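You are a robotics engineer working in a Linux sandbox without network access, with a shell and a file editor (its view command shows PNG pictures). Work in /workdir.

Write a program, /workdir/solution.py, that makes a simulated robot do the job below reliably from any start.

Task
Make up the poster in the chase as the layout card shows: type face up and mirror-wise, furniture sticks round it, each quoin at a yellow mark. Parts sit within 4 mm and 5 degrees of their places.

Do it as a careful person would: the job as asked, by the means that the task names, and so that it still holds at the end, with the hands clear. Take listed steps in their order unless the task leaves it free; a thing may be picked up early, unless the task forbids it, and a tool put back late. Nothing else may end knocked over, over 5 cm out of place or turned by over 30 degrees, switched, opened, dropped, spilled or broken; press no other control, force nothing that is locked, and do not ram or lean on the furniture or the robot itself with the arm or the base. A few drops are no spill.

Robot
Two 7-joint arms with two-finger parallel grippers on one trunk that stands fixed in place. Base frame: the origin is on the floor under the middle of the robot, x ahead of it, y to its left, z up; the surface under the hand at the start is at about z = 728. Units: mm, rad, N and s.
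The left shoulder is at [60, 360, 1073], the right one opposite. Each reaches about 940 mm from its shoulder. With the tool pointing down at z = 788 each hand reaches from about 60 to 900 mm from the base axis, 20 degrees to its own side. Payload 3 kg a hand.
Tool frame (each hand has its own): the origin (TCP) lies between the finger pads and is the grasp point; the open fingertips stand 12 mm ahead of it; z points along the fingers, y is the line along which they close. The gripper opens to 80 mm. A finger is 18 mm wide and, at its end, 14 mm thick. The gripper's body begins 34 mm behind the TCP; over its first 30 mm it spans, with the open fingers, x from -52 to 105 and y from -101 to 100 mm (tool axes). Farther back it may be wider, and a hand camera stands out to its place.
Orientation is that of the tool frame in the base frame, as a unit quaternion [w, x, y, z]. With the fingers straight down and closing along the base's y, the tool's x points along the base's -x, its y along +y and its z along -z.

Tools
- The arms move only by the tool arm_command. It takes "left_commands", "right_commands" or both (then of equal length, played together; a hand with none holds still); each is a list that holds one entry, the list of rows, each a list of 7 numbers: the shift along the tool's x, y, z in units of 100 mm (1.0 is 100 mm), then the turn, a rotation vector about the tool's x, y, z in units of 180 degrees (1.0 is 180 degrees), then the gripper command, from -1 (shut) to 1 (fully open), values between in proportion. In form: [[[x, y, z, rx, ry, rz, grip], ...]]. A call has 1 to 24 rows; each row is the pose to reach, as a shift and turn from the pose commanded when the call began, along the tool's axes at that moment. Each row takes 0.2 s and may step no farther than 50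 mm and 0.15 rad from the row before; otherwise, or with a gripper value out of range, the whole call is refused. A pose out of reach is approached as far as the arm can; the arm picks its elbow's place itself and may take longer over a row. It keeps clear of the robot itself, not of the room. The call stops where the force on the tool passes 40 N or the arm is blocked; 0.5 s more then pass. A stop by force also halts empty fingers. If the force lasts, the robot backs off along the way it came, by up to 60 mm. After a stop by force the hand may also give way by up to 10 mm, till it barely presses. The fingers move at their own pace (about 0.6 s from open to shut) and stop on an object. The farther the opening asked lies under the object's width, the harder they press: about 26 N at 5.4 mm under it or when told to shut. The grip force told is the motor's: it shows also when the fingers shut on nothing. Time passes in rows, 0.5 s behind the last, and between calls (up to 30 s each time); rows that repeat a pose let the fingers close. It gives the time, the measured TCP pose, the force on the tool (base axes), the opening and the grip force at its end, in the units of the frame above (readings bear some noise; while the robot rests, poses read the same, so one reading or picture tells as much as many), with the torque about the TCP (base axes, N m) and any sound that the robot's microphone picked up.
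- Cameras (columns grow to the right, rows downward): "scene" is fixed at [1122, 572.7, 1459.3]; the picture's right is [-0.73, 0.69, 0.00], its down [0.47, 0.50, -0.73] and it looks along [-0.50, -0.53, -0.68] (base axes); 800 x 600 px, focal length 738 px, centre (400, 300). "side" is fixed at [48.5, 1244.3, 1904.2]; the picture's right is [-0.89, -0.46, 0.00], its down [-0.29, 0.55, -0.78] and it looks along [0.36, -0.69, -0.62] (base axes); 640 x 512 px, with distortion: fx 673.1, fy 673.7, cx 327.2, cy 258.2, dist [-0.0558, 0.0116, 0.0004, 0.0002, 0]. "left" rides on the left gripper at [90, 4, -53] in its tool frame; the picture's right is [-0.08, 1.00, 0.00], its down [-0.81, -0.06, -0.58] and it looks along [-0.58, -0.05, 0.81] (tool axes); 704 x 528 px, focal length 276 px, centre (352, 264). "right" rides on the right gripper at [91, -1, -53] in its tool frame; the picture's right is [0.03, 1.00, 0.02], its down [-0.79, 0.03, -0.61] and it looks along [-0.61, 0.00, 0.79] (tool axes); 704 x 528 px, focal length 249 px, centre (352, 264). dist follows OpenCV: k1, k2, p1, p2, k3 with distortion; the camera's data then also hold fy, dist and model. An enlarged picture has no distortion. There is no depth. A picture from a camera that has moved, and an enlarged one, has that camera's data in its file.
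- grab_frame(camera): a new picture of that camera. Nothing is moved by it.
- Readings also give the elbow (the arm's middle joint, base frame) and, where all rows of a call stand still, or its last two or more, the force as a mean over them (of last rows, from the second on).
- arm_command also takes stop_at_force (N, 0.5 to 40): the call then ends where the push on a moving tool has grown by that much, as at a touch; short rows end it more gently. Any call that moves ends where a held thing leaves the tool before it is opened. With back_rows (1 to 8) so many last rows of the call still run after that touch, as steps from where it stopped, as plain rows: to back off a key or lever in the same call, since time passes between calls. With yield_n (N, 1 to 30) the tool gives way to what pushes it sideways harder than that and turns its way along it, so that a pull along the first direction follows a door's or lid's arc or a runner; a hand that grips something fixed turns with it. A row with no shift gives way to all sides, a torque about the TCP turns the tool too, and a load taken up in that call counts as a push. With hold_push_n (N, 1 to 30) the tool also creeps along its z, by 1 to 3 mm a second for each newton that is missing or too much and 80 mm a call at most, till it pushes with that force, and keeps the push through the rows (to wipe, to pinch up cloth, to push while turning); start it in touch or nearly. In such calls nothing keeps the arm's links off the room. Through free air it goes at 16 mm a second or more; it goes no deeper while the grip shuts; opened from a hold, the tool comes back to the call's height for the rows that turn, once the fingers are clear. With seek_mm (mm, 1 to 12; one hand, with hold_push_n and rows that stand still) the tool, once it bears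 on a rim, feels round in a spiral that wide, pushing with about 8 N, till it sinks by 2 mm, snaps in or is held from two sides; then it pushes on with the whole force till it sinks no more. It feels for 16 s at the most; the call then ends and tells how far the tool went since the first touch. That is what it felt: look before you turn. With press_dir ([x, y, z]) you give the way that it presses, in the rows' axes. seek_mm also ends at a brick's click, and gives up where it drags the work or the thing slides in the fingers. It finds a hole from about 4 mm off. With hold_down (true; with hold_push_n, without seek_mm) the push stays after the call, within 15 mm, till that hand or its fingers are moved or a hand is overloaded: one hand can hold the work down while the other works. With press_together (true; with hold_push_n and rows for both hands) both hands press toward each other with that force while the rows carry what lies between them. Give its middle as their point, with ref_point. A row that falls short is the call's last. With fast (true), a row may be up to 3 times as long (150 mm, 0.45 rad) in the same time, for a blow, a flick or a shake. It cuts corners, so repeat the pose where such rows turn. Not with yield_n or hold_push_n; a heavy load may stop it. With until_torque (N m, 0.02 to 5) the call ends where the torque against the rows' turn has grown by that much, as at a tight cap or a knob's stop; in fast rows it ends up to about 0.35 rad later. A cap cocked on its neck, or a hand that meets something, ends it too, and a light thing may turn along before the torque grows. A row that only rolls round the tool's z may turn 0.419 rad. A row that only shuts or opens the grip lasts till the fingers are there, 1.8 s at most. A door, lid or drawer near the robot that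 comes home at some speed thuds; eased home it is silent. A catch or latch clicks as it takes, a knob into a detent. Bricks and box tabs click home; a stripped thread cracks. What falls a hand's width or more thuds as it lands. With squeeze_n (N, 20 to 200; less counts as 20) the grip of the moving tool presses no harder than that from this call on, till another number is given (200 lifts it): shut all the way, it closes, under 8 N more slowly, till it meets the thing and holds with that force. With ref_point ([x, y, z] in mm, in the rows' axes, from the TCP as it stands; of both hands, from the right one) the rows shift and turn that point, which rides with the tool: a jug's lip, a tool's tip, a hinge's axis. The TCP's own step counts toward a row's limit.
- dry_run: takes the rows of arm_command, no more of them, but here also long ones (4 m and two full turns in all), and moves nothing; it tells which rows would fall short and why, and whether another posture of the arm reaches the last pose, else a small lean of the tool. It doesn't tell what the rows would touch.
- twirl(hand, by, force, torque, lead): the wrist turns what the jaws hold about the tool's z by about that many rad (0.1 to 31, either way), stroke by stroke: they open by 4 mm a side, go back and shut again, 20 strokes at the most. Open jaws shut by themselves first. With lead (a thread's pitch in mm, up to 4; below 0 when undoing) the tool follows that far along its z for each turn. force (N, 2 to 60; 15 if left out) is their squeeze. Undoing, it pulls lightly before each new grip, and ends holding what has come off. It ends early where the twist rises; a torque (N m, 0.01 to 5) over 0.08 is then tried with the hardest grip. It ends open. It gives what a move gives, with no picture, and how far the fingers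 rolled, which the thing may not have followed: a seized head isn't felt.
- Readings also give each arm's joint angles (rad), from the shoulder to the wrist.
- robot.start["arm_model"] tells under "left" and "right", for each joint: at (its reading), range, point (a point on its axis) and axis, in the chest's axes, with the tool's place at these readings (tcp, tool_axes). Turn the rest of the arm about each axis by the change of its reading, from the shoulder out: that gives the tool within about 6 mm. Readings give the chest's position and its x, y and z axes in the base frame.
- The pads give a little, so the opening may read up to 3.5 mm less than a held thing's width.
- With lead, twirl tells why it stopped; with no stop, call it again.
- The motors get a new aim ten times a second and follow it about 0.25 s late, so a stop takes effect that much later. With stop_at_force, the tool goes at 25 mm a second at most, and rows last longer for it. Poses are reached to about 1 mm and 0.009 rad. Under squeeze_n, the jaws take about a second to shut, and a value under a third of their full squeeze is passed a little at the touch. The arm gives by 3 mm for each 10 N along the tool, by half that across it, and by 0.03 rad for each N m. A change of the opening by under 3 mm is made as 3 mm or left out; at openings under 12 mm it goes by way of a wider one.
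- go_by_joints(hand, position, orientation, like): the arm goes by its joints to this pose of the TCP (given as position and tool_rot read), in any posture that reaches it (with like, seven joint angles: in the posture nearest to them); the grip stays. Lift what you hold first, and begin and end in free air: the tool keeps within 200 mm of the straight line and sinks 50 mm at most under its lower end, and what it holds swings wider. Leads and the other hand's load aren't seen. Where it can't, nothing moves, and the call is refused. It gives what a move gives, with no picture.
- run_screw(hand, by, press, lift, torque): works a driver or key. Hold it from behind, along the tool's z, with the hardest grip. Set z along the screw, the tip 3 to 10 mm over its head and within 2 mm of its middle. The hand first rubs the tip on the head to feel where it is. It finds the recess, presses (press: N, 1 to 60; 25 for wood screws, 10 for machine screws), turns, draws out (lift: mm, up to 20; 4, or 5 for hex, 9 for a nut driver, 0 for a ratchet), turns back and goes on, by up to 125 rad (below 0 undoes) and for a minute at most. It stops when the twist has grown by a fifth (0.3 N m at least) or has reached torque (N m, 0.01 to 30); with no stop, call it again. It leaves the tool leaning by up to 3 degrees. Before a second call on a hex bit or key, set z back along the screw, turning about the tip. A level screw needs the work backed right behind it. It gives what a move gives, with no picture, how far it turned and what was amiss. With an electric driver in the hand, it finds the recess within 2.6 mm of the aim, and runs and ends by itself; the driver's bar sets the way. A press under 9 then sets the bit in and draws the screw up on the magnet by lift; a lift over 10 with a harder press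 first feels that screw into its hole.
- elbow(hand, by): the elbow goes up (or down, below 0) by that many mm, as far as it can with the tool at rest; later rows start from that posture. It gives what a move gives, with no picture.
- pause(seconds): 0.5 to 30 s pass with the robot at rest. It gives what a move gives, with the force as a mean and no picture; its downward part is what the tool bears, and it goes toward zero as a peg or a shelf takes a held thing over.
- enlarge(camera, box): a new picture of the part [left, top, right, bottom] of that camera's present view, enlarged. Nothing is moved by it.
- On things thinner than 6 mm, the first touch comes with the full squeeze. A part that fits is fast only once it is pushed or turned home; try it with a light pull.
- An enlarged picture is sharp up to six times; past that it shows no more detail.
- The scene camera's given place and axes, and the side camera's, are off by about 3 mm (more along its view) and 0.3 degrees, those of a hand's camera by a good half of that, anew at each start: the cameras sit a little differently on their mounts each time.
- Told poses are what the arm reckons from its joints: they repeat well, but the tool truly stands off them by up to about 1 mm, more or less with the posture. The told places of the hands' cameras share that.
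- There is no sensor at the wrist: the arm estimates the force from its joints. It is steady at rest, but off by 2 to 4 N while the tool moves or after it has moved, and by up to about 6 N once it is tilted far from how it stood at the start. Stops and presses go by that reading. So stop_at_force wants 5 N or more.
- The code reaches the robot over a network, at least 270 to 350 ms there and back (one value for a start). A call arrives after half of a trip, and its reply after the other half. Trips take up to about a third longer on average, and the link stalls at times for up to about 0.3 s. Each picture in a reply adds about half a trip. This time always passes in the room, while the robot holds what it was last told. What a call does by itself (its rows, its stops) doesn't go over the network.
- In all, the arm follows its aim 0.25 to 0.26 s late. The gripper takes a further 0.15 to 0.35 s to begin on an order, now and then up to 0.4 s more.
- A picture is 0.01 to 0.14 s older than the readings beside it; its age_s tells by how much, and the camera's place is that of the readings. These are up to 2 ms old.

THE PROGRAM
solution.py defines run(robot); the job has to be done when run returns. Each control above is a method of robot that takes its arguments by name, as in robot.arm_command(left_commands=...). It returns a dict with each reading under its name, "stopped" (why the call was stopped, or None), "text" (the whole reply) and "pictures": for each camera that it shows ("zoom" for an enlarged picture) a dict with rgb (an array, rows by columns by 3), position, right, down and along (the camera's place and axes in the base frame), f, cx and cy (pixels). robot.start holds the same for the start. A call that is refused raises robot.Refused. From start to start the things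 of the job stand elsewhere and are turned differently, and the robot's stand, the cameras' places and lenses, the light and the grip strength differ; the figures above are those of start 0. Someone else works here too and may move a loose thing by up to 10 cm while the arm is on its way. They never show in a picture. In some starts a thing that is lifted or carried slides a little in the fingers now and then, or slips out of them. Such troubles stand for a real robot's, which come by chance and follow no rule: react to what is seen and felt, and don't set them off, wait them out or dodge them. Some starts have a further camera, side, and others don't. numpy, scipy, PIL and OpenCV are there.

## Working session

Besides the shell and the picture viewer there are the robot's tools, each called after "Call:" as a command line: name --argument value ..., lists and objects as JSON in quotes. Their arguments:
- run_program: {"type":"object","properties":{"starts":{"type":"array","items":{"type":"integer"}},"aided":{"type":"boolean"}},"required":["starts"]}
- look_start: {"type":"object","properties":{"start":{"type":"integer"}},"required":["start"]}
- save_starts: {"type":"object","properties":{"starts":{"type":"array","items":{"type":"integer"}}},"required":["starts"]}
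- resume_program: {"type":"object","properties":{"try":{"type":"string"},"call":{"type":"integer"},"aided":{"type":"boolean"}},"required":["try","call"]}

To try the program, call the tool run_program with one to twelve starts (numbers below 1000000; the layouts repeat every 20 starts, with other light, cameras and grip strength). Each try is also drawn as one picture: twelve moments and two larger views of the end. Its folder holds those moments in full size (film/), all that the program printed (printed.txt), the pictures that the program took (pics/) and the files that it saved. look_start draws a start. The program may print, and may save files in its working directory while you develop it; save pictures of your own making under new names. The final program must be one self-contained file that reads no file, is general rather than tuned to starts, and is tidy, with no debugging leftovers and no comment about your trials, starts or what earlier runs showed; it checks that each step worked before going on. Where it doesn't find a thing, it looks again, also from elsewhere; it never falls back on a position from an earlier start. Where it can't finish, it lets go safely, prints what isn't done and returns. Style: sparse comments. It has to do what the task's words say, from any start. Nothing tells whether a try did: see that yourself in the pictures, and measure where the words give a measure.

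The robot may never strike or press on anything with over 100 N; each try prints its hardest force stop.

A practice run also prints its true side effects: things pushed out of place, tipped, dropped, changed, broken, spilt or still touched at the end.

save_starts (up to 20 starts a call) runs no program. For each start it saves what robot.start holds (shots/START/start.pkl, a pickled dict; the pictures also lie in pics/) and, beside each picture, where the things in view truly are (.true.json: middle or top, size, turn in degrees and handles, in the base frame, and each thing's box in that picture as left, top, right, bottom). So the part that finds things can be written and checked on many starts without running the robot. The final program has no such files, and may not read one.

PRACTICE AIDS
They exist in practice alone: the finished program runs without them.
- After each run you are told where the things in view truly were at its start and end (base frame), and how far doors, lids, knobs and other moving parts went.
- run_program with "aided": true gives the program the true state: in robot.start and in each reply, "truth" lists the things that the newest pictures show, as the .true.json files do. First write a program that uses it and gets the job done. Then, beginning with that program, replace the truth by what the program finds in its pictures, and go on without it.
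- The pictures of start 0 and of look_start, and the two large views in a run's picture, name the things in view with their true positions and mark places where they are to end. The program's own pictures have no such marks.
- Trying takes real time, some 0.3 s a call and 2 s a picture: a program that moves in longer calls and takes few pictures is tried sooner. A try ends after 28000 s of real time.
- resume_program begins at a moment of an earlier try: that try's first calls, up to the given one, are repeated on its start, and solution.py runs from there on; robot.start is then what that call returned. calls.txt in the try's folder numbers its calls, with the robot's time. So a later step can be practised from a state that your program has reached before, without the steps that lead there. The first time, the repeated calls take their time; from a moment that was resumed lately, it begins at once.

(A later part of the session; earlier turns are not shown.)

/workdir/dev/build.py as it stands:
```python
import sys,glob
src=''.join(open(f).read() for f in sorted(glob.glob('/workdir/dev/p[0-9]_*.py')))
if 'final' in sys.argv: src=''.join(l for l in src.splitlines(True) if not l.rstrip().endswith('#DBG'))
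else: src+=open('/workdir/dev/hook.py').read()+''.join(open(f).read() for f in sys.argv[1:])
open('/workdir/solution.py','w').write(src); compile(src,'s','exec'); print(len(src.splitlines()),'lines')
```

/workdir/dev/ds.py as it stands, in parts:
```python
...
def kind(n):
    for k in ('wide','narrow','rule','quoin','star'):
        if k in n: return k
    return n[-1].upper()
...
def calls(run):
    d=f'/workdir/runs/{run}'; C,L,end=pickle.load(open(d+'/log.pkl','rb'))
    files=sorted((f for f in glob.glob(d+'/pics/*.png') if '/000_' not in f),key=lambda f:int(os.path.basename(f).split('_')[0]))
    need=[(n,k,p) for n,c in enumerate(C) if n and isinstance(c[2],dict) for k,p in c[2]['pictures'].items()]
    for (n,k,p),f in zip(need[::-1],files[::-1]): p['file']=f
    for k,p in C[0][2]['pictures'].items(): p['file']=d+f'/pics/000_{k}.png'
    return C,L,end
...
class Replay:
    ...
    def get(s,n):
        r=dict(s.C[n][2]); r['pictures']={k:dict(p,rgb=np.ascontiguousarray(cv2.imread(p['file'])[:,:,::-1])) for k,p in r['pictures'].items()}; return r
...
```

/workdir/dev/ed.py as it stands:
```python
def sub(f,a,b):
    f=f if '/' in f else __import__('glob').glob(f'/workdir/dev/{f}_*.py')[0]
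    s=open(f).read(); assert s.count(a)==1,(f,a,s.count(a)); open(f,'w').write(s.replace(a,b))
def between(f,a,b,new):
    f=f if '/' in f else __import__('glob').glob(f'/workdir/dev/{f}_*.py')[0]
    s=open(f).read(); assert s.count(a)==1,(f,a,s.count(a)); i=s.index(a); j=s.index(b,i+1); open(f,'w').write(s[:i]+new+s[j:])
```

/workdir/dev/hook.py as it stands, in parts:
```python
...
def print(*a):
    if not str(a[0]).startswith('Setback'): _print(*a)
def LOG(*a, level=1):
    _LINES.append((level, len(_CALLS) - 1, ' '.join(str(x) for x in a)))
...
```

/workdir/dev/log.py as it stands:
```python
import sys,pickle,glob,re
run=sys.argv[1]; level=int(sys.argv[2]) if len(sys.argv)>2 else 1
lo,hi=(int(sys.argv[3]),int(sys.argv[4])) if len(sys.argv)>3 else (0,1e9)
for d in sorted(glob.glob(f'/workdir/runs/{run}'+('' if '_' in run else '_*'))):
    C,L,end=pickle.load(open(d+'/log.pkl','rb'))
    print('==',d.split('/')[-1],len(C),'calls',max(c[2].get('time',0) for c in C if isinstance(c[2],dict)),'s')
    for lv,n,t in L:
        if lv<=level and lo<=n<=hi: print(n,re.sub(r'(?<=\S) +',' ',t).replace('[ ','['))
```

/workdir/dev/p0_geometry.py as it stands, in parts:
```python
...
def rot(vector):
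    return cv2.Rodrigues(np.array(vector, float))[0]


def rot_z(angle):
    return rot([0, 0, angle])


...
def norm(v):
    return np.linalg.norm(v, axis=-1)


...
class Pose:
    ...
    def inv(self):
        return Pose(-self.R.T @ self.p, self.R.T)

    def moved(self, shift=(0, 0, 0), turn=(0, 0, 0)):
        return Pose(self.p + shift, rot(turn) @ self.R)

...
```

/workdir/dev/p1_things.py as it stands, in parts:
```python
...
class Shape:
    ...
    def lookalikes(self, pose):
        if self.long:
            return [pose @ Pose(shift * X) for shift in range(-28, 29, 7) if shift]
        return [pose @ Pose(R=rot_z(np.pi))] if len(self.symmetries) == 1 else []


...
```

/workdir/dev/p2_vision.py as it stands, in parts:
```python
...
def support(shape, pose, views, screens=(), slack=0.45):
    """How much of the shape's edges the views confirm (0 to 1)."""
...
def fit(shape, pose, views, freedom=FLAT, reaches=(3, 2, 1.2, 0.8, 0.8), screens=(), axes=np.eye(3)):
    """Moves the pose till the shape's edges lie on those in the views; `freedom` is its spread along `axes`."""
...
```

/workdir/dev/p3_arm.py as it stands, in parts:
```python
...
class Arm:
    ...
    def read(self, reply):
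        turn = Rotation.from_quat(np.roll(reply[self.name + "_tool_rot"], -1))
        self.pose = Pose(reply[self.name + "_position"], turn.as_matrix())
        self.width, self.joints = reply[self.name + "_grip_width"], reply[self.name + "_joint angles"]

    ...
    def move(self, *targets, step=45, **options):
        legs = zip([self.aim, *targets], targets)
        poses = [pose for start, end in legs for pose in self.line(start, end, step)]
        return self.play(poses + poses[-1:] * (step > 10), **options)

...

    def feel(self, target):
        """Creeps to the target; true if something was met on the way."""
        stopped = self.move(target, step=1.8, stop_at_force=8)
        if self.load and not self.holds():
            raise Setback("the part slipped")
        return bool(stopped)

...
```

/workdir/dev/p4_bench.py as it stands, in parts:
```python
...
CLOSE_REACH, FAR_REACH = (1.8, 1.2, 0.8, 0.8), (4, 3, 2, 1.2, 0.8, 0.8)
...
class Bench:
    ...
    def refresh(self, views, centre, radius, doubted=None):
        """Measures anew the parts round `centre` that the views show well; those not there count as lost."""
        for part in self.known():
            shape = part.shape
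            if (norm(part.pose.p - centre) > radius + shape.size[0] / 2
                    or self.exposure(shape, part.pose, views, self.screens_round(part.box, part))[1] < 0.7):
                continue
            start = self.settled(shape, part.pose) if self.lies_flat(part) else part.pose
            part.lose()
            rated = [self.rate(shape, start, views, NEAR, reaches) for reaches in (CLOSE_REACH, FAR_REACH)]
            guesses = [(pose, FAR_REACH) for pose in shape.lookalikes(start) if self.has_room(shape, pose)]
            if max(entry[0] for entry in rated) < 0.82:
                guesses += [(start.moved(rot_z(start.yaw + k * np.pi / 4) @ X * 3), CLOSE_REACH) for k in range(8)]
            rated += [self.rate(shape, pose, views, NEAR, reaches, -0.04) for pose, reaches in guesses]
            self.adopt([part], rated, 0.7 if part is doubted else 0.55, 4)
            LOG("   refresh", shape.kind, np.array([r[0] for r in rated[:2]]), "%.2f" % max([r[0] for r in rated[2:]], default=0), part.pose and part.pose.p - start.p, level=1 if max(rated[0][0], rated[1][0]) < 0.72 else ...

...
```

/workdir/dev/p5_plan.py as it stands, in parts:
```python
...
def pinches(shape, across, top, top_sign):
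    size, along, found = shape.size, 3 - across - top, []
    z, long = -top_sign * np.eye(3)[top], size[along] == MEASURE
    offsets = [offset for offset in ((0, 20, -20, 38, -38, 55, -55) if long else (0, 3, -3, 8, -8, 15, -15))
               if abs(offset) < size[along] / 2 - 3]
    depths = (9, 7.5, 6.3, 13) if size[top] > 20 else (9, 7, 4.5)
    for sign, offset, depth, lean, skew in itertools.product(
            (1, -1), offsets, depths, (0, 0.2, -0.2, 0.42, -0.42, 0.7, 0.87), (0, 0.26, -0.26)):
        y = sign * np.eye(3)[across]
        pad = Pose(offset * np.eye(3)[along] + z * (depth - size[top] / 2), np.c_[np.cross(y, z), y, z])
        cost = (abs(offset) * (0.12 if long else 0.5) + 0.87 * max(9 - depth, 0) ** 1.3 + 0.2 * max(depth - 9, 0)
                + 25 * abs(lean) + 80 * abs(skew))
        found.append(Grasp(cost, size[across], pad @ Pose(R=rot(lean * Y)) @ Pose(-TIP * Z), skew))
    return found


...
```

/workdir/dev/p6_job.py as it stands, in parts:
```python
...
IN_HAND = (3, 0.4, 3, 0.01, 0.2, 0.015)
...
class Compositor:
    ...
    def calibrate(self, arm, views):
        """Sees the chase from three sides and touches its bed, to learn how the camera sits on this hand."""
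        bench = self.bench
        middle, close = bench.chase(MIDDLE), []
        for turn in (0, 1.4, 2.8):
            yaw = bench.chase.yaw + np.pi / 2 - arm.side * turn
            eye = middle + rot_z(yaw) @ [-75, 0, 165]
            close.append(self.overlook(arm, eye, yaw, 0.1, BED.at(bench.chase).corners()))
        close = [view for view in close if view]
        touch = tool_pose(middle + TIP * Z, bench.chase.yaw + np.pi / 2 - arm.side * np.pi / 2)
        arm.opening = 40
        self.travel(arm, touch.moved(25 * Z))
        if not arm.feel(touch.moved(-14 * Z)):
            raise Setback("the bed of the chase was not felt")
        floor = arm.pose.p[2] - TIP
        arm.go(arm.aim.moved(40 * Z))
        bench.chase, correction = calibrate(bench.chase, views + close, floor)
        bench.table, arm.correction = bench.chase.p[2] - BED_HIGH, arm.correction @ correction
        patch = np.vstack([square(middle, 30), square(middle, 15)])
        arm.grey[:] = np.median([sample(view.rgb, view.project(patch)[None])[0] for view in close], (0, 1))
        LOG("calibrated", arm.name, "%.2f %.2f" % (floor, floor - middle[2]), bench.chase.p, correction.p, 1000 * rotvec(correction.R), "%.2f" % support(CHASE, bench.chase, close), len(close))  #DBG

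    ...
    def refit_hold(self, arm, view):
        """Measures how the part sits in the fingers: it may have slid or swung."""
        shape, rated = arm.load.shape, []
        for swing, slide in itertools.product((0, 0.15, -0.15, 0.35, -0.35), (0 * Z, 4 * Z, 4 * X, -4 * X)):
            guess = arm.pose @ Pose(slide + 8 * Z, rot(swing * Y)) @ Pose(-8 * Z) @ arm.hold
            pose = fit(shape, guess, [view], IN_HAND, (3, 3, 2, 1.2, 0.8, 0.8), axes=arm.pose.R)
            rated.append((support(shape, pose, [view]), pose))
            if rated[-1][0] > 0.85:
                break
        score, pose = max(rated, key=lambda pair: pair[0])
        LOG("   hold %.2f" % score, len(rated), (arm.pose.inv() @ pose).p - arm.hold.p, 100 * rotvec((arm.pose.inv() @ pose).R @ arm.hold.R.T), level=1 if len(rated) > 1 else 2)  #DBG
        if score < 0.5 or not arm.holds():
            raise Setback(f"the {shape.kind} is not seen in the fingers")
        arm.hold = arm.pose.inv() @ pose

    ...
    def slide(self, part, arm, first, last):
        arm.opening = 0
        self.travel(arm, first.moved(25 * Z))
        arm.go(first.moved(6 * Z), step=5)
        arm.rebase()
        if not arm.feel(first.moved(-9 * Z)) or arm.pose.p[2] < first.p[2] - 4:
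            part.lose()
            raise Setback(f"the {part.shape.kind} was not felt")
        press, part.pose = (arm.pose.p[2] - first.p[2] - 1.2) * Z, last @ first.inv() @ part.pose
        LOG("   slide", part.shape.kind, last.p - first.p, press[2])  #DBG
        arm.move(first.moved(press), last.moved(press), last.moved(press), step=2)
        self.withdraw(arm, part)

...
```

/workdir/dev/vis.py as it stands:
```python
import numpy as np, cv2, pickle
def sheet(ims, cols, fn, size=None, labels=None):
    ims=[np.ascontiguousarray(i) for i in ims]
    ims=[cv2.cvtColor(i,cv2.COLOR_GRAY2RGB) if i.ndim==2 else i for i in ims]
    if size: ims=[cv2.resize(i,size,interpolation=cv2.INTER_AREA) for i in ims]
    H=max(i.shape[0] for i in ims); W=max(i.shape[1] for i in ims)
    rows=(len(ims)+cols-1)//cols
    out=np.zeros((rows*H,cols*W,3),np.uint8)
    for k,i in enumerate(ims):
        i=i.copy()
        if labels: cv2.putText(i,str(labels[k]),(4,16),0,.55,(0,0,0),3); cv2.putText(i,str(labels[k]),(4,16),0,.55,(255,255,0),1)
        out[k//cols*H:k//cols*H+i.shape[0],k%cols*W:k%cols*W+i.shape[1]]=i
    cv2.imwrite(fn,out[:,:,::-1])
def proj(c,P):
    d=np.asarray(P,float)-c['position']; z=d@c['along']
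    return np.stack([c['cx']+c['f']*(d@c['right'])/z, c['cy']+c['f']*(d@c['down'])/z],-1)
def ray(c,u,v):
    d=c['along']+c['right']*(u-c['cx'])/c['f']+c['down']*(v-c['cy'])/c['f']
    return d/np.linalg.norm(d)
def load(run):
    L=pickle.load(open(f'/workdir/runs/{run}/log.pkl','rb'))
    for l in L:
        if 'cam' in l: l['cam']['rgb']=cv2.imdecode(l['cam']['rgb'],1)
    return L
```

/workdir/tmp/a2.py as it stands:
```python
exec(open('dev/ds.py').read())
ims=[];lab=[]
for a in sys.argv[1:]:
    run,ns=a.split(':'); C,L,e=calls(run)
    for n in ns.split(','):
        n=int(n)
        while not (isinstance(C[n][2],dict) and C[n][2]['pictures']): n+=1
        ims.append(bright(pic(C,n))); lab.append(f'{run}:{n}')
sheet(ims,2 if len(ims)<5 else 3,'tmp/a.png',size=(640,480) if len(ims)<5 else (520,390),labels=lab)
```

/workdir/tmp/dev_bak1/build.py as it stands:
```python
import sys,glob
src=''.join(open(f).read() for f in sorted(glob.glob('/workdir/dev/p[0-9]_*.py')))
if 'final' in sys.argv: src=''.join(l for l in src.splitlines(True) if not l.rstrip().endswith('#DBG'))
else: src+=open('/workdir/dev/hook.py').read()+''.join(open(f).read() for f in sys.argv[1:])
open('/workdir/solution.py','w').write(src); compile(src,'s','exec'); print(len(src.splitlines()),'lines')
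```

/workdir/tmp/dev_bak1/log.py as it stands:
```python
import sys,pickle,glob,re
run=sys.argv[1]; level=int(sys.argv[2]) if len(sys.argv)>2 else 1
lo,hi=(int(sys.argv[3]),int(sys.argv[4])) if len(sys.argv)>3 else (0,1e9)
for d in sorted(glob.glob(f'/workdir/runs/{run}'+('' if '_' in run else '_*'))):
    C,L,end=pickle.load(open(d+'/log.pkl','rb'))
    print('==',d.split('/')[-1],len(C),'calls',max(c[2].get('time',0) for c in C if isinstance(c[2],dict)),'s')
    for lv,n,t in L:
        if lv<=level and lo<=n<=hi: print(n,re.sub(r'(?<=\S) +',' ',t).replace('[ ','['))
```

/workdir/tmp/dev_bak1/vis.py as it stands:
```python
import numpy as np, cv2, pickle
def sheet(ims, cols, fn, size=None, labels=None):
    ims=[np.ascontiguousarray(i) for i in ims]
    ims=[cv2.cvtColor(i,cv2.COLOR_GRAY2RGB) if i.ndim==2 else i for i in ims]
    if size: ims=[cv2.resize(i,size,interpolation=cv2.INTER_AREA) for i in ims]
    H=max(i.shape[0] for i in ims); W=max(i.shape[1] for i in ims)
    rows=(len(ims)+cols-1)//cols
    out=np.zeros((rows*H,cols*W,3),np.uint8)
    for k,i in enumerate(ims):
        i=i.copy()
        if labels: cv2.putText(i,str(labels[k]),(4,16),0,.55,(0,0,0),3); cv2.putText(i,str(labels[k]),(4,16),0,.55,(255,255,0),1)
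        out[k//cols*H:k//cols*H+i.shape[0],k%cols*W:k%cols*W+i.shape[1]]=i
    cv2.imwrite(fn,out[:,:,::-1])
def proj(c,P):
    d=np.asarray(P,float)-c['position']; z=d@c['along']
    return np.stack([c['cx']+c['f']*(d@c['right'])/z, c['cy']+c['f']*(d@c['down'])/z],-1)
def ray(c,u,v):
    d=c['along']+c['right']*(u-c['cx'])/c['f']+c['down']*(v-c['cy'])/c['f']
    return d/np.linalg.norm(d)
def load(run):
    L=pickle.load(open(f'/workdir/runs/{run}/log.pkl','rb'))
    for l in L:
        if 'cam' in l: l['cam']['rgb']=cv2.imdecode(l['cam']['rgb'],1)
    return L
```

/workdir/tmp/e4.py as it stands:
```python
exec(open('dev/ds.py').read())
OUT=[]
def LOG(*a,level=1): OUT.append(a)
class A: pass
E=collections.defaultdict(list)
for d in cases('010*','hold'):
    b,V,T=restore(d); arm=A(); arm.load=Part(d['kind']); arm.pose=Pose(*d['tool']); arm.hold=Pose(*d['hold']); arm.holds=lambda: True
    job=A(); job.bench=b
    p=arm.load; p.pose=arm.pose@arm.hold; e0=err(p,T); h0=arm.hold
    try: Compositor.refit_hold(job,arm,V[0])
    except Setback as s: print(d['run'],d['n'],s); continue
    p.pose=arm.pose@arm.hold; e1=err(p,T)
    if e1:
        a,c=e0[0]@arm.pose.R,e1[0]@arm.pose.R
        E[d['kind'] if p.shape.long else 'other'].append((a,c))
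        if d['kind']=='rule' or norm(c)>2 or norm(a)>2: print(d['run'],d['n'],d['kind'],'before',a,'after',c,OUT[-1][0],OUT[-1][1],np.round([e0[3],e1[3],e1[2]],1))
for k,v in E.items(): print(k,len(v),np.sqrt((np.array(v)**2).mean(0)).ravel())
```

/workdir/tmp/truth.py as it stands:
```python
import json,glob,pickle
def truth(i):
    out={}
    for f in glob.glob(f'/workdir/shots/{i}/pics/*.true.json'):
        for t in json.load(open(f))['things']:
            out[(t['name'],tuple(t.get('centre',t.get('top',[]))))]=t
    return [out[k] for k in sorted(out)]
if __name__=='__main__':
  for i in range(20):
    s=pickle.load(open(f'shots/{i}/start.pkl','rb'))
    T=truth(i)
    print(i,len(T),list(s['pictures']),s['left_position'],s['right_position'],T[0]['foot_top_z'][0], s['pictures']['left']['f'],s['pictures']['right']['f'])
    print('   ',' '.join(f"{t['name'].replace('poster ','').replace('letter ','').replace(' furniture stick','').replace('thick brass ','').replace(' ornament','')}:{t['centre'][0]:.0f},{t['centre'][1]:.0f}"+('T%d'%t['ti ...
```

```bash
cd /workdir && python3 - <<'E'
exec(open('dev/ed.py').read())
between('p6',"        for swing, slide in itertools.product((0, 0.15","        score, pose = max(rated","""        for swing, slide in itertools.product((0, 0.15, -0.15, 0.35, -0.35), (4 * Z, *np.outer(range(-8, 9, 4), X))):
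            guess = arm.pose @ Pose(slide + 8 * Z, rot(swing * Y)) @ Pose(-8 * Z) @ arm.hold
            pose = fit(shape, guess, [view], IN_HAND, (3, 3, 2, 1.2, 0.8, 0.8), axes=arm.pose.R)
            rated.append((support(shape, pose, [view]) - 0.004 * norm(pose.p - arm.pose(arm.hold.p)), pose))
""")
sub('p6',"level=1 if len(rated) > 1 else 2)","level=1 if score < 0.75 or norm(pose.p - arm.pose(arm.hold.p)) > 2.5 else 2)")
sub('p1',"for shift in range(-28, 29, 7) if shift]","for shift in range(-28, 29, 4) if shift]")
E
python3 tmp/e6.py > tmp/o2.txt & python3 tmp/e4.py; wait; cat tmp/o2.txt
```

```text
010_start1 109 T before [-1.92  0.03 -1.63] after [-1.45  0.61 -1.12]    hold 0.93 30 [0.2 0.7 1. ]
010_start1 226 rule before [ 0.33  0.74 -0.55] after [-0.02  0.66  0.01]    hold 0.72 30 [0.2 0.3 2. ]
010_start4 67 wide before [-0.84  1.14 -2.  ] after [-0.42  1.11 -2.53]    hold 0.95 30 [0.4 0.4 0. ]
010_start4 161 R before [ 0.08 -0.3  -0.45] after [ 1.11 -0.24 -2.32]    hold 0.83 30 [0.2 1.5 0. ]
010_start4 199 rule before [-5.23 -0.59 -3.45] after [-0.52 -0.8  -2.65]    hold 0.76 30 [0.  1.2 2. ]
010_start4 257 L before [-1.44 -1.23 -1.96] after [ 0.59 -1.15 -2.87]    hold 0.93 30 [0.4 1.5 1. ]
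010_start4 318 narrow before [-0.88 -0.32 -0.7 ] after [-1.65 -0.58 -1.54]    hold 0.93 30 [0.4 0.4 1. ]
010_start4 348 narrow before [-0.56 -1.3  -1.43] after [-2.2  -1.01 -2.65]    hold 0.90 30 [0.2 1.9 0. ]
010_start5 68 wide before [-0.49  0.38 -3.5 ] after [-0.75  0.42 -0.52]    hold 0.94 30 [0.3 0.6 0. ]
010_start5 177 rule before [ 0.39  0.91 -0.74] after [ 0.86  1.   -0.74]    hold 0.85 30 [0.1 0.3 1. ]
010_start5 224 E before [-0.95 -0.11 -2.34] after [-0.74  0.34 -0.26]    hold 0.92 30 [0.5 0.6 1. ]
010_start5 322 narrow before [-1.71  0.19  0.83] after [-2.03  0.3   0.56]    hold 0.91 30 [0.4 1.  1. ]
010_start5 342 quoin before [ 0.25 -0.33 -3.65] after [ 0.9  -0.11 -0.64]    hold 0.92 30 [0.3 0.2 0. ]
010_start6 209 rule before [-0.33  0.32 -0.45] after [-0.18 -0.05 -1.14]    hold 0.84 30 [0.2 0.1 1. ]
010_start7 192 rule before [ 0.23  0.42 -0.26] after [-0.01 -0.05 -1.17]    hold 0.80 30 [0.6 0.5 1. ]
010_start7 327 narrow before [-1.56 -0.22 -0.13] after [-2.13 -0.41 -0.09]    hold 0.91 30 [0.3 0.3 0. ]
010_start8 222 rule before [ 0.52 -0.31  0.65] after [ 0.42 -0.8   0.12]    hold 0.79 30 [0.2 0.8 1. ]
010_start8 360 S before [ 0.25  0.2  -3.05] after [ 0.09  0.34 -0.84]    hold 0.92 30 [0.4 0.4 0. ]
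wide 13 [0.9  0.51 1.32 0.67 0.57 0.92]
other 67 [0.76 0.49 0.97 0.62 0.5  0.88]
rule 6 [2.16 0.59 1.5  0.45 0.67 1.31]
narrow 12 [0.87 0.6  0.76 1.22 0.51 1.  ]
009_start1 59 1 wide 5.1 -3.7 0.85
009_start4 382 1 rule -5.8 -3.6 0.82
010_start4 341 1 narrow 0 2.9 0.93
010_start4 341 1 narrow -2.6 3.1 0.89
010_start4 341 1 narrow 2.8 3.0 0.93
010_start4 348 hold narrow -4 3.2
010_start4 348 hold narrow 4 -3.0
010_start5 206 1 rule -4.6 -3.4 0.79
010_start5 322 hold narrow -4 4.4
010_start5 322 hold narrow 7 -3.8
010_start5 330 1 narrow 3.1 4.5 0.91
010_start6 338 hold narrow -4 3.0
010_start6 338 hold narrow 4 -3.1
010_start7 327 hold narrow -4 4.0
010_start7 327 hold narrow 7 -3.2
010_start8 246 1 rule LOST 0
010_start8 246 1 rule LOST -0.3
010_start8 261 1 rule 0 4.0 0.57
010_start8 261 1 rule LOST 5.3
010_start8 261 1 rule 0.6 4.0 0.58
010_start8 397 hold narrow 4 -3.6
010_start8 397 hold narrow 7 -2.9
010_start8 455 1 narrow LOST -5.4
('refresh', 'rule') 331 [0.46 1.06 4.01] 4
('refresh', 'wide') 129 [0.51 1.51 3.72] 1
('refresh', 'narrow') 110 [0.58 1.29 4.53] 4
('hold', 'wide') 52 [0.61 0.97 1.05] 0
('hold', 'rule') 24 [0.28 0.8  0.87] 0
('hold', 'narrow') 48 [0.78 3.19 4.44] 10
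rule [0.57 0.69 0.82]
wide [0.69 0.77 0.9 ]
narrow [0.58 0.83 0.93]
```

```bash
cd /workdir && python3 tmp/a2.py 010_start4:341,348 010_start5:322,330 010_start8:246,455; python3 dev/log.py 010 2 | grep -E "stick (left|right) cost|rule (left|right) cost|set .*(stick|rule)|==" | cut -c1-100
```

```text
== 010_start1 433 calls 947.8 s
41 left stick right cost 17.5 [0. 0. 11.2] [677. -262. 732.]
59    set left stick [1.75 0.24 0.62] 0.009
59 head stick right cost 17.6 [0. 0. 11.2] [666. -179. 732.]
78    set head stick [0.37 -0.35 -0.19] 0.002
215 rule right cost 16.8 [0. 0. 16.35] [576. -265. 736.]
235    set rule [1.23 -0.54 0.43] 0.006
330 foot stick right cost 23.2 [0. 0. 11.2] [472. -231. 732.]
349    set foot stick [0.41 -0.77 0.64] 0.001
349 right stick right cost 23.3 [55. 0. 11.2] [520. -291. 732.]
371 right stick right cost 23.2 [55. 0. -11.2] [498. -271. 732.]
388    set right stick [1.43 -0.85 0.42] 0.001
== 010_start4 401 calls 872.2 s
58 left stick right cost 16.4 [0. 0. 11.2] [557. -286. 745.]
75    set left stick [0.16 -0.5 0.61] 0.007
75 head stick right cost 18.2 [0. 0. 11.2] [757. -233. 745.]
93    set head stick [0.02 -0.26 0.69] 0.000
189 rule right cost 17.5 [0. 0. 16.35] [698. -360. 749.]
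208    set rule [-0.85 -0.24 -0.62] 0.000
309 foot stick right cost 24.2 [0. 0. 11.2] [606. -243. 745.]
326    set foot stick [1.4 -0.65 0.56] 0.004
339 right stick right cost 24.4 [55. 0. 11.2] [686. -192. 745.]
356    set right stick [1.6 -0.24 -0.61] 0.005
== 010_start5 374 calls 789.9 s
41 left stick right cost 16.5 [0. 0. 11.2] [563. -309. 733.]
59    set left stick [1.02 0.79 0.29] 0.001
59 head stick right cost 17.0 [0. 0. 11.2] [613. -257. 732.]
77    set head stick [0.65 -0.95 0.39] 0.003
168 rule left cost 25.4 [-55. 0. 16.35] [772. 0. 735.]
186    set rule [0.75 -0.03 0.4 ] 0.004
294 foot stick right cost 25.2 [0. 0. 11.2] [692. -256. 732.]
313    set foot stick [0.41 -0.89 0.7 ] 0.003
313 right stick right cost 25.7 [55. 0. 11.2] [755. -164. 733.]
330    set right stick [1.49 0.2 -0.03] 0.008
== 010_start6 392 calls 836.3 s
41 left stick right cost 16.8 [0. 0. 11.2] [591. -244. 737.]
59    set left stick [0.81 -0.24 0.62] 0.003
59 head stick right cost 33.1 [-57.42 0. 15.46] [701. -196. 736.]
85 head stick left cost 16.1 [0. 0. 11.2] [420. 79. 736.]
104    set head stick [0.46 -0.04 0.27] 0.005
198 rule right cost 16.4 [0. 0. 16.35] [497. -178. 739.]
218    set rule [0.86 0.15 0.5 ] 0.011
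310 foot stick right cost 23.8 [0. 0. 11.2] [551. -193. 736.]
327    set foot stick [-0.49 -0.92 -0.38] 0.001
327 right stick right cost 23.7 [55. 0. 11.2] [634. -168. 736.]
346    set right stick [1.42 -1.03 -0.43] 0.005
== 010_start7 381 calls 860.1 s
41 left stick right cost 17.1 [0. 0. 11.2] [633. -260. 741.]
59    set left stick [0.08 -0.23 0.33] 0.003
59 head stick right cost 18.4 [0. 0. 11.2] [790. -346. 740.]
77    set head stick [0.09 -2.28 -0.24] 0.018
173 rule right cost 16.7 [0. 0. 16.35] [543. -268. 744.]
183 rule right cost 16.4 [0. 0. 16.35] [544. -267. 744.]
201    set rule [0.83 -0.56 0.43] 0.010
301 foot stick right cost 23.6 [0. 0. 11.2] [505. -247. 741.]
318    set foot stick [0.14 -0.77 0.54] 0.002
318 right stick right cost 23.7 [55. 0. 11.2] [585. -291. 741.]
335    set right stick [1.38 -0.26 -0.06] 0.004
== 010_start8 502 calls 1062.4 s
41 left stick right cost 16.9 [0. 0. 11.2] [597. -220. 738.]
59    set left stick [0.24 0.13 0.49] 0.002
59 head stick right cost 17.5 [0. 0. 11.2] [667. -230. 737.]
77    set head stick [0.34 0.08 0.02] 0.003
213 rule right cost 16.9 [0. 0. 16.35] [556. -121. 741.]
231    set rule [7.15 -0.4 0.59] 0.001
369 foot stick right cost 23.7 [0. 0. 11.2] [532. -239. 737.]
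388    set foot stick [0.85 -0.73 0.54] 0.002
388 right stick right cost 25.1 [55. 0. 11.2] [734. -234. 738.]
405    set right stick [1.77 -0.87 -0.39] 0.001
```

View /workdir/tmp/a.png

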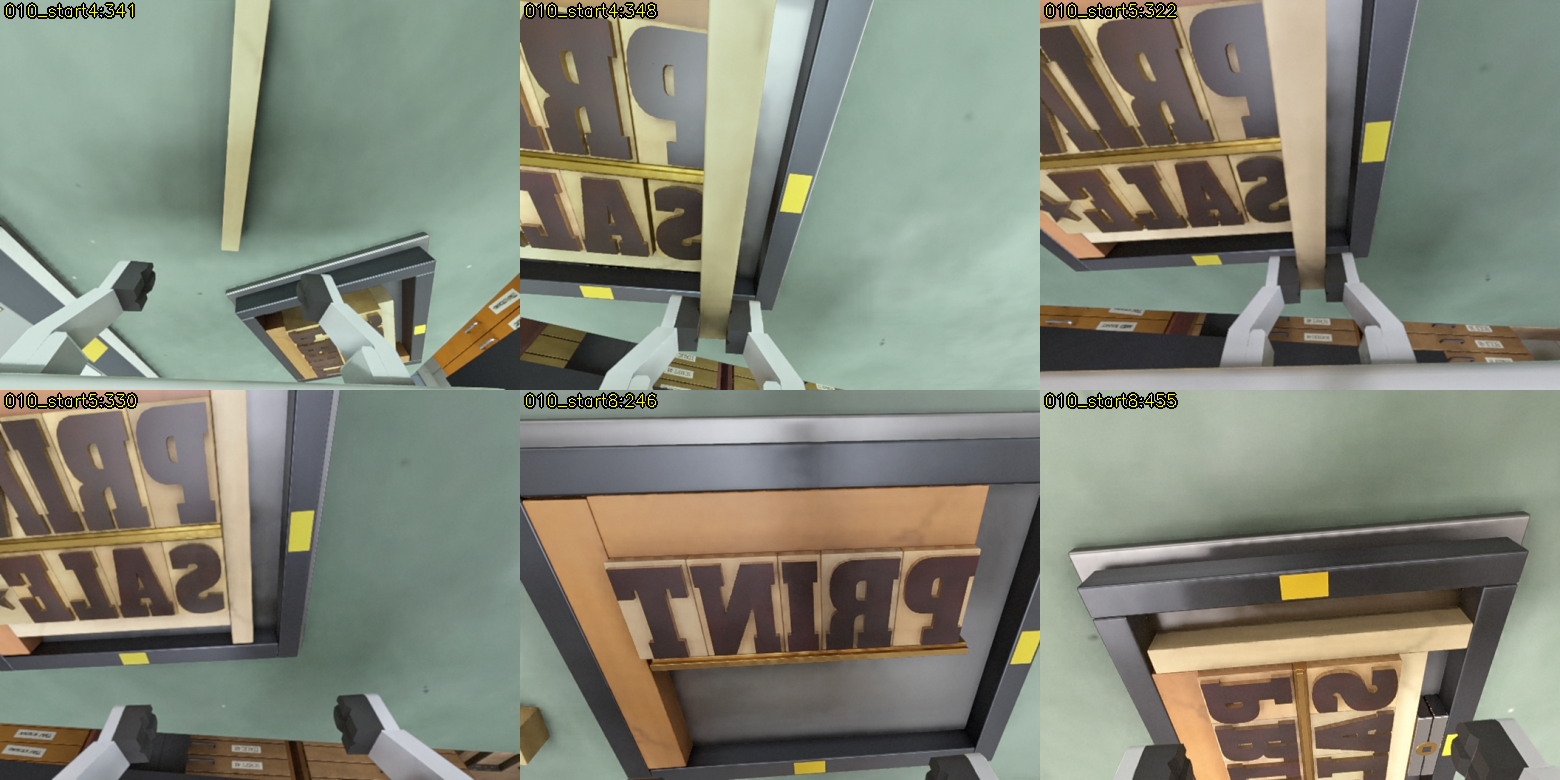

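```bash
cd /workdir && cat tmp/dragtest.py; python3 - <<'E'
import pickle,glob,numpy as np
np.set_printoptions(precision=1,suppress=True)
for d in sorted(glob.glob('runs/010_*')):
    C,L,end=pickle.load(open(d+'/log.pkl','rb'))
    for i,(lv,n,t) in enumerate(L):
        if t.startswith('   slide'):
            k=t.split()[1]
            nxt=[x for x in L[i:] if x[2].startswith('   refresh '+k+' ')][0]
            prev=[x for x in L[:i] if x[2].startswith('   set')][-1]
            print(d[-6:],n,t[:45],'|',nxt[1],nxt[2][-45:],'| prev',prev[1],prev[2])
        if 'caught' in t: print(d,n,t)
E
python3 dev/log.py 010_start4 3 296 340 | grep -E " S | A |entry|set|CHORE" | cut -c1-110;  python3 dev/log.py 010_start5 3 186 225 | grep -E "rule|star|entry|set|CHORE" | cut -c1-110; python3 dev/log.py 010_start8 3 397 470 | grep -E "narrow|entry|set|CHORE" | cut -c1-110
```

```text
def _work(self):
    self.survey(); b=self.bench
    def drag(arm,part,way,deep,tag):
        before=part.pose
        top=before.p+part.shape.size[2]/2*Z
        tool=[t for t in (tool_pose(top+TIP*Z,before.yaw+h) for h in (np.pi/2,-np.pi/2)) if arm.reaches(t)][0]
        arm.opening=0; self.travel(arm,tool.moved(12*Z))
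        hit=arm.feel(tool.moved(-4*Z)); z=arm.pose.p[2]-tool.p[2]
        p=arm.pose.moved(-deep*Z); d=before.R@way
        st=arm.move(p,p.moved(d),step=2.5); f=_CALLS[-1][2][arm.name+'_ft_force']
        arm.move(arm.aim.moved(20*Z),step=7); arm.opening=80; arm.move(arm.aim.moved(35*Z),step=12)
        v=arm.look(part.box.grown(45).corners()); self.review([v],before.p,10)
        LOG(tag,part.shape.kind,'deep',deep,hit,'%.1f'%z,st,f,way,'->',part.pose and before.inv()(part.pose.p),part.pose and '%.2f'%part.off(before)[1])
    for kind in ('narrow','quoin','T','wide'):
        part=[p for p in b.known() if p.shape.kind==kind][0]; home=part.pose
        _,arm,g,goal=plan_setting(b,self.arms,part,b.chase@Pose([95,70,part.shape.size[2]/2]))
        self.pick(arm,part,g); self.set_down(arm,goal,(),True)
        for way,deep in ((15*Y,.8),(-15*Y,2),(12*X,1.2)):
            if part.pose: drag(arm,part,way,deep,'bed')
        if not part.pose: return
        arm,g,goal=plan_aside(b,self.arms,part,part.pose)
        self.pick(arm,part,g); self.set_down(arm,goal)
        drag(arm,part,12*Y,1.2,'table')
Compositor.work=_work
start4 329    slide S [-0.95  7.85  0.  ] -1.05849328560 | 333    refresh S [0.34 0.33] 0.44 None | prev 326    set foot stick [ 1.4  -0.65  0.56] 0.004
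start5 209    slide rule [-1.18  1.1   0.  ] -0.64057498 | 213 esh rule [0.71 0.68] 0.81 [-0.77 -2.83  0.81] | prev 206    set sort star [ 0.12 -1.22  0.11] 0.006
start8 242    slide rule [3.13 9.54 0.  ] -1.32306621166 | 246    refresh rule [0.48 0.55] 0.52 None | prev 231    set rule [ 7.15 -0.4   0.59] 0.001
start8 257    slide rule [2.74 7.26 0.  ] -1.25815069226 | 261    refresh rule [0.48 0.57] 0.55 None | prev 231    set rule [ 7.15 -0.4   0.59] 0.001
start8 328    slide rule [2.83 6.75 0.  ] -1.19497287404 | 332 esh rule [0.59 0.58] 0.85 [-2.87 -6.22  0.94] | prev 324    set sort L [ 1.21 -0.56  0.13] 0.006
start8 444    slide narrow [0.38 3.55 0.  ] -1.312808857 | 448 h narrow [0.55 0.91] 0.00 [-1.44 -3.83  0.91] | prev 423    set foot quoin [-0.56 -0.84 -0.04] 0.000
start8 451    slide narrow [1.59 3.87 0.  ] -1.350993791 | 455 h narrow [0.55 0.87] 0.00 [-1.52 -3.69  0.86] | prev 423    set foot quoin [-0.56 -0.84 -0.04] 0.000
300    entry [4. -2.5 0. ] gap 2.0 height 9.6
309    refresh A [0.82 0.86] 0.46 [0.84 1.22 0.26]
309    refresh S [0.4 0.43] 0.75 [0.81 -3.57 0.33]
309    set sort S [4.61 -0.82 -0.07] 0.028
309 CHORE fill ['foot stick'] 1
318    entry [1.25 -4. 0.02] gap 2.1 height 18.1
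326    refresh A [0.89 0.89] 0.55 [0.18 0.4 0.37]
326    refresh S [0.88 0.89] 0.80 [0.72 -0.28 0.59]
326    set foot stick [1.4 -0.65 0.56] 0.004
326 CHORE nudge ['sort S'] 1
329    slide S [-0.95 7.85 0. ] -1.0584932856023215
333    refresh A [0.8 0.8] 0.55 [-0.17 0.16 0.11]
333    refresh S [0.34 0.33] 0.44 None
333 CHORE hunt ['S'] 1
339    tumbled S [0.89 0.89 0.89 0.89]
339    refresh A [0.81 0.81] 0.53 [0.23 -0.64 0.21]
339    refresh S [0.84 0.84] 0.74 [0. -0. 0.26]
339 CHORE fill ['right stick'] 1
== 010_start5 374 calls 789.9 s
186    refresh rule [0.76 0.74] 0.69 [-0.19 -0.17 0.37]
186    set rule [0.75 -0.03 0.4 ] 0.004
186 CHORE fill ['sort star'] 1
186 sort star right cost 8.6 [0. 0. 16.35] [443. -241. 736.]
189    refresh star [0.95 0.95] 0.60 [0.2 -0.52 0.55]
197    entry [1.75 -2.5 0. ] gap 2.0 height 2.2
206    refresh rule [0.81 0.81] 0.82 [1.97 1.57 -0.01]
206    refresh star [0.87 0.87] 0.47 [-0.94 -0.13 0.11]
206    set sort star [0.12 -1.22 0.11] 0.006
206 CHORE nudge ['rule'] 1
209    slide rule [-1.18 1.1 0. ] -0.6405749891826644
213    refresh rule [0.71 0.68] 0.81 [-0.77 -2.83 0.81]
213    refresh star [0.87 0.87] 0.51 [-1.26 -0.3 -0.05]
213 CHORE fill ['sort E'] 1
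224    entry [2.5 -2.25 0. ] gap 2.2 height 6.8
397    entry [5. -0. -0.] gap 0.7 height 9.6
405    refresh narrow [0.93 0.93] 0.00 [-0.19 -0.64 -0.12]
405    refresh narrow [0.91 0.91] 0.00 [0.63 0.33 1.07]
405    set right stick [1.77 -0.87 -0.39] 0.001
405 CHORE fill ['foot quoin'] 1
416    entry [0. 0. 0.] gap 0.9 height 11.5
423    refresh narrow [0.91 0.92] 0.00 [-0.21 1.32 0.4 ]
423    set foot quoin [-0.56 -0.84 -0.04] 0.000
423 CHORE fill ['right quoin'] 1
428 CHORE hunt ['quoin'] 1
434 CHORE inspect [] 3
440    refresh narrow [0.88 0.88] 0.00 [0.96 0.07 0.44]
440    refresh narrow [0.87 0.87] 0.00 [-0.01 -0.17 0.36]
440 CHORE nudge ['right stick'] 1
444    slide narrow [0.38 3.55 0. ] -1.3128088576174377
448    refresh narrow [0.55 0.91] 0.00 [-1.44 -3.83 0.91]
448 CHORE nudge ['right stick'] 2
451    slide narrow [1.59 3.87 0. ] -1.350993791239216
455    refresh narrow [0.55 0.87] 0.00 [-1.52 -3.69 0.86]
455    refresh narrow [0.79 0.79] 0.75 [-0.21 0.02 0. ]
455 CHORE fill ['right quoin'] 2
463 CHORE lay_aside ['left'] 1
465 CHORE hunt ['quoin'] 1
```

```bash
cd /workdir && cat > tmp/tr.py <<'E'
exec(open('dev/ds.py').read())
run,K,lo,hi=sys.argv[1].split(':')
C,L,end=calls(run); ch=Pose(*end['chase'])
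last=None
for n in range(int(lo),min(int(hi),len(C))):
    r=C[n][2]
    if not isinstance(r,dict): continue
    T=[t for t in r.get('truth') or [] if kind(t['name']) in K.split(',')]
    s=' | '.join('%s %s yaw %.0f tilt %s'%(kind(t['name']),ch.inv()(t['centre']).round(1),t['yaw']-np.degrees(ch.yaw),t['tilt']) for t in T if abs(ch.inv()(t['centre'])-[95,70,0]).max()<130)
    if s and s!=last: print(n,s); last=s
    if len(sys.argv)>2:
        h=sys.argv[2]; print('    ',n,C[n][0][:5],ch.inv()(r[h+'_position']).round(1),(np.array(r[h+'_ft_force'])@ch.R).round(1),r[h+'_grip_width'])
E
python3 tmp/tr.py 010_start4:S,A:299:340 right; python3 tmp/tr.py 010_start8:rule:237:247 left;  python3 tmp/tr.py 010_start8:narrow,rule,S,P:397:457
```

```text
299 A [116.2  50.7  11.8] yaw 0 tilt 0 | S [146.7  52.2  41.8] yaw -1 tilt 0
     299 arm_c [145.4  52.2  58.9] [ 0.   0.1 -0.2] 41.0
237 rule [97.8 75.6 12.2] yaw 0 tilt 0
397 P [146.2  99.8  12.1] yaw 0 tilt 0 | S [146.1  51.4  12.2] yaw 0 tilt 0 | rule [94.8 75.3 12.2] yaw 0 tilt 0 | narrow [167.   70.1  37.2] yaw 270 tilt 1 | narrow [92.1 23.6  8.3] yaw 0 tilt 0
398 P [146.2  99.8  12.1] yaw 0 tilt 0 | S [146.1  51.4  12.2] yaw 0 tilt 0 | rule [94.8 75.3 12.2] yaw 0 tilt 0 | narrow [171.9  70.8  42.1] yaw 269 tilt 0 | narrow [92.1 23.6  8.3] yaw 0 tilt 0
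399 P [146.2  99.8  12.1] yaw 0 tilt 0 | S [146.1  51.4  12.2] yaw 0 tilt 0 | rule [94.8 75.3 12.2] yaw 0 tilt 0 | narrow [171.9  70.8  36.1] yaw 269 tilt 0 | narrow [92.1 23.6  8.3] yaw 0 tilt 0
400 P [146.2  99.8  12.1] yaw 0 tilt 0 | S [146.1  51.4  12.2] yaw 0 tilt 0 | rule [94.8 75.3 12.2] yaw 0 tilt 0 | narrow [171.1  69.6  17.2] yaw 269 tilt 0 | narrow [92.1 23.6  8.3] yaw 0 tilt 0
401 P [146.2  99.8  12.1] yaw 0 tilt 0 | S [146.1  51.4  12.2] yaw 0 tilt 0 | rule [91.7 75.9 12.2] yaw 0 tilt 0 | narrow [168.   70.2  17.1] yaw 269 tilt 0 | narrow [91.1 23.4  8.3] yaw 0 tilt 0
402 P [146.2  99.8  12.1] yaw 0 tilt 0 | S [146.1  51.4  12.2] yaw 0 tilt 0 | rule [91.7 75.9 12.2] yaw 0 tilt 0 | narrow [168.   70.2   8.1] yaw 270 tilt 0 | narrow [91.1 23.4  8.3] yaw 0 tilt 0
419 P [146.2  99.8  12.1] yaw 0 tilt 0 | S [146.1  51.4  12.2] yaw 0 tilt 0 | rule [91.7 75.9 12.2] yaw 0 tilt 0 | narrow [168.   70.2   8.1] yaw 270 tilt 0 | narrow [91.  24.4  8.3] yaw 0 tilt 0
445 P [146.2  99.8  12.1] yaw 0 tilt 0 | S [146.1  51.4  12.2] yaw 0 tilt 0 | rule [91.7 75.9 12.2] yaw 0 tilt 0 | narrow [168.1  69.2   8.2] yaw 270 tilt 0 | narrow [91.  24.4  8.3] yaw 0 tilt 0
452 P [146.2  99.8  12.1] yaw 0 tilt 0 | S [146.1  51.4  12.2] yaw 0 tilt 0 | rule [91.7 75.9 12.2] yaw 0 tilt 0 | narrow [167.1  69.1   8.2] yaw 270 tilt 0 | narrow [91.  24.4  8.3] yaw 0 tilt 0Traceback (most recent call last):
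  File "/workdir/tmp/tr.py", line 12, in <module>
    h=sys.argv[2]; print('    ',n,C[n][0][:5],ch.inv()(r[h+'_position']).round(1),(np.array(r[h+'_ft_force'])@ch.R).round(1),r[h+'_grip_width'])
                                                       ~^^^^^^^^^^^^^^^
KeyError: 'right_position'
Traceback (most recent call last):
  File "/workdir/tmp/tr.py", line 12, in <module>
    h=sys.argv[2]; print('    ',n,C[n][0][:5],ch.inv()(r[h+'_position']).round(1),(np.array(r[h+'_ft_force'])@ch.R).round(1),r[h+'_grip_width'])
                                                       ~^^^^^^^^^^^^^^^
KeyError: 'left_position'
```

```bash
cd /workdir && sed -i "s/    if len(sys.argv)>2:/    if len(sys.argv)>2 and 'left_position' in r:/" tmp/tr.py && python3 tmp/tr.py 010_start4:S:299:309 right; python3 tmp/tr.py 010_start4:S:326:334 right; python3 tmp/tr.py 010_start8:rule:237:247 left;  python3 tmp/tr.py 010_start8:rule:325:332 left; python3 tmp/tr.py 010_start5:rule:186:214
```

```text
299 S [146.7  52.2  41.8] yaw -1 tilt 0
     299 arm_c [145.4  52.2  58.9] [ 0.   0.1 -0.2] 41.0
301 S [148.2  50.5  44.8] yaw 0 tilt 1
     301 arm_c [148.   50.6  61.8] [-0.   1.1 -0.7] 41.0
302 S [149.2  50.2  38.8] yaw 0 tilt 1
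     302 arm_c [148.1  50.4  55.1] [ 0.5 -0.2  1.3] 41.0
303 S [149.1  50.1  21.8] yaw 0 tilt 1
     303 arm_c [148.5  49.8  38.4] [0.2 0.7 1.2] 41.0
304 S [146.   50.2  21.8] yaw 0 tilt 1
     304 arm_c [145.4  49.8  38.4] [3.9 0.4 0.4] 41.0
305 S [146.7  52.1  21.8] yaw 0 tilt 1
     305 arm_c [145.4  52.3  38.4] [ 1.3 -0.9  1.9] 41.0
306 S [150.8  51.6  11.8] yaw 0 tilt 0
     306 arm_c [144.5  52.   38.4] [0.2 0.5 1.2] 46.0
     307 arm_c [144.3  51.9  57.9] [-1.2  0.  -0.5] 46.0
     308 arm_c [144.6  52.4  92.9] [-1.1  1.4  0.3] 80.0
326 S [150.8  51.6  11.8] yaw 0 tilt 0
     327 arm_c [149.6  53.2  61.8] [-0.6  0.6  1.6] 0.0
     328 arm_c [150.1  53.2  43.2] [-0.4 -1.   0.4] 0.0
     329 arm_c [150.   53.2  36.9] [0.1 0.2 2. ] 0.0
330 S [148.9  52.3  11.8] yaw 0 tilt 0
     330 arm_c [142.3  55.   36.8] [2.6 0.  3.2] 0.0
331 S [148.5  51.3  11.8] yaw 0 tilt 0
     331 arm_c [141.7  54.7  56. ] [-1.5  1.1 -1.4] 0.0
     332 arm_c [142.6  55.2  90.4] [-1.   1.1 -0.5] 80.0
237 rule [97.8 75.6 12.2] yaw 0 tilt 0
     238 arm_c [-350.6   33.2  265.2] [-0.4  0.1  0.2] 80.1
     239 arm_c [46.7 62.6 85.4] [-0.9 -0.1  0.5] 0.0
     240 arm_c [97.9 66.8 61.3] [ 1.4 -1.4  0.6] 0.0
     241 arm_c [97.5 67.3 42.5] [-0.8  0.   2. ] 0.0
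     242 arm_c [97.9 67.1 36.1] [-0.4 -1.7  1.2] 0.0
243 rule [95.8 75.4 12.2] yaw 0 tilt 0
     243 arm_c [88.8 68.9 36.4] [2.3 0.2 2.4] 0.0
     244 arm_c [88.3 69.1 55. ] [-0.1 -0.6 -1.1] 0.0
     245 arm_c [89.  68.5 90.1] [-0.9 -0.6  0.9] 80.1
325 rule [94.8 75.3 12.2] yaw 0 tilt 0
     325 arm_c [-350.3   34.1  266.3] [1.7 1.  2.4] 79.8
     326 arm_c [95.7 75.8 61.5] [ 0.3 -0.2  2.3] 0.0
     327 arm_c [95.8 76.1 42.5] [-0.1  0.8  1.3] 0.0
     328 arm_c [95.7 76.9 36.1] [0.4 0.9 2.6] 0.0
     329 arm_c [89.6 77.2 36.1] [3.7 0.6 4. ] 0.0
     330 arm_c [88.6 78.  55. ] [-0.6 -0.1  2.5] 0.0
     331 arm_c [89.1 77.3 90.1] [ 0.4  1.3 -0.2] 80.1
186 rule [92.6 75.1 11.3] yaw -0 tilt 0
202 rule [92.6 75.1 11.3] yaw -0 tilt 1
203 rule [92.6 75.1 11.3] yaw -0 tilt 0
210 rule [92.3 74.2 12.3] yaw -0 tilt 3
211 rule [92.6 75.1 11.3] yaw -0 tilt 0
```

```bash
cd /workdir && python3 - <<'E'
exec(open('dev/ed.py').read())
sub('p6',"(arm.pose.p[2] - first.p[2] - 1.2) * Z","(arm.pose.p[2] - first.p[2] - 3.5) * Z")
sub('p6',"        arm.move(first.moved(press), last.moved(press), last.moved(press), step=2)","        arm.move(first.moved(press), first.moved(press), last.moved(press), last.moved(press), last, step=2)")
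sub('p4',"""                guesses += [(start.moved(rot_z(start.yaw + k * np.pi / 4) @ X * 3), CLOSE_REACH) for k in range(8)]
""","""                guesses += [(start.moved(rot_z(start.yaw + k * np.pi / 4) @ X * off), CLOSE_REACH)
                            for k in range(8) for off in ((3, 5.5, 8) if part is doubted else (3,))]
""")
sub('p5',"""                + 25 * abs(lean) + 80 * abs(skew))
""","""                + 25 * abs(lean) + 80 * abs(skew) + 2 * out_of_sight)
""")
sub('p5',"""        cost = (abs(offset) * (0.12""","""        out_of_sight = size[along] / 2 - pad.p @ pad.R[:, 0] > 85
        cost = (abs(offset) * (0.12""")
sub('p3',"""    def feel(self, target):
        \"\"\"Creeps to the target; true if something was met on the way.\"\"\"
        stopped = self.move(target, step=1.8, stop_at_force=8)""","""    def feel(self, target, step=1.8):
        \"\"\"Creeps to the target; true if something was met on the way.\"\"\"
        stopped = self.move(target, step=step, stop_at_force=8)""")
sub('p6',"if not arm.feel(touch.moved(-14 * Z)):","if not arm.feel(touch.moved(-14 * Z), 1):")
E
cat > tmp/f_off.py <<'E'
_OFF={'left stick':(5,0),'head stick':(6,-3),'sort N':(6,-3),'sort I':(6,0),'sort P':(0,-7),'rule':(7,0),'sort L':(4,-4),'sort S':(5,0),'foot stick':(6,-4),'right stick':(5,0),'foot quoin':(8,0),'right quoin':(0,-8)}
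_sd=Compositor.set_down
def _set(self,arm,goal,pushes=()):
    for s in self.slots:
        if s.name in _OFF and norm((self.bench.chase@s.packed).p-goal.p)<2:
            o=_OFF.pop(s.name)
            if s.name=='rule' and self.bench.table>730: o=(0,-5)
            goal=goal.moved(self.bench.chase.R@[*o,0]); pushes=(); LOG('INJECT',s.name,o)
    return _sd(self,arm,goal,pushes)
Compositor.set_down=_set
_MOST=800
E
python3 dev/build.py tmp/f_off.py
```

```text
1636 lines
```

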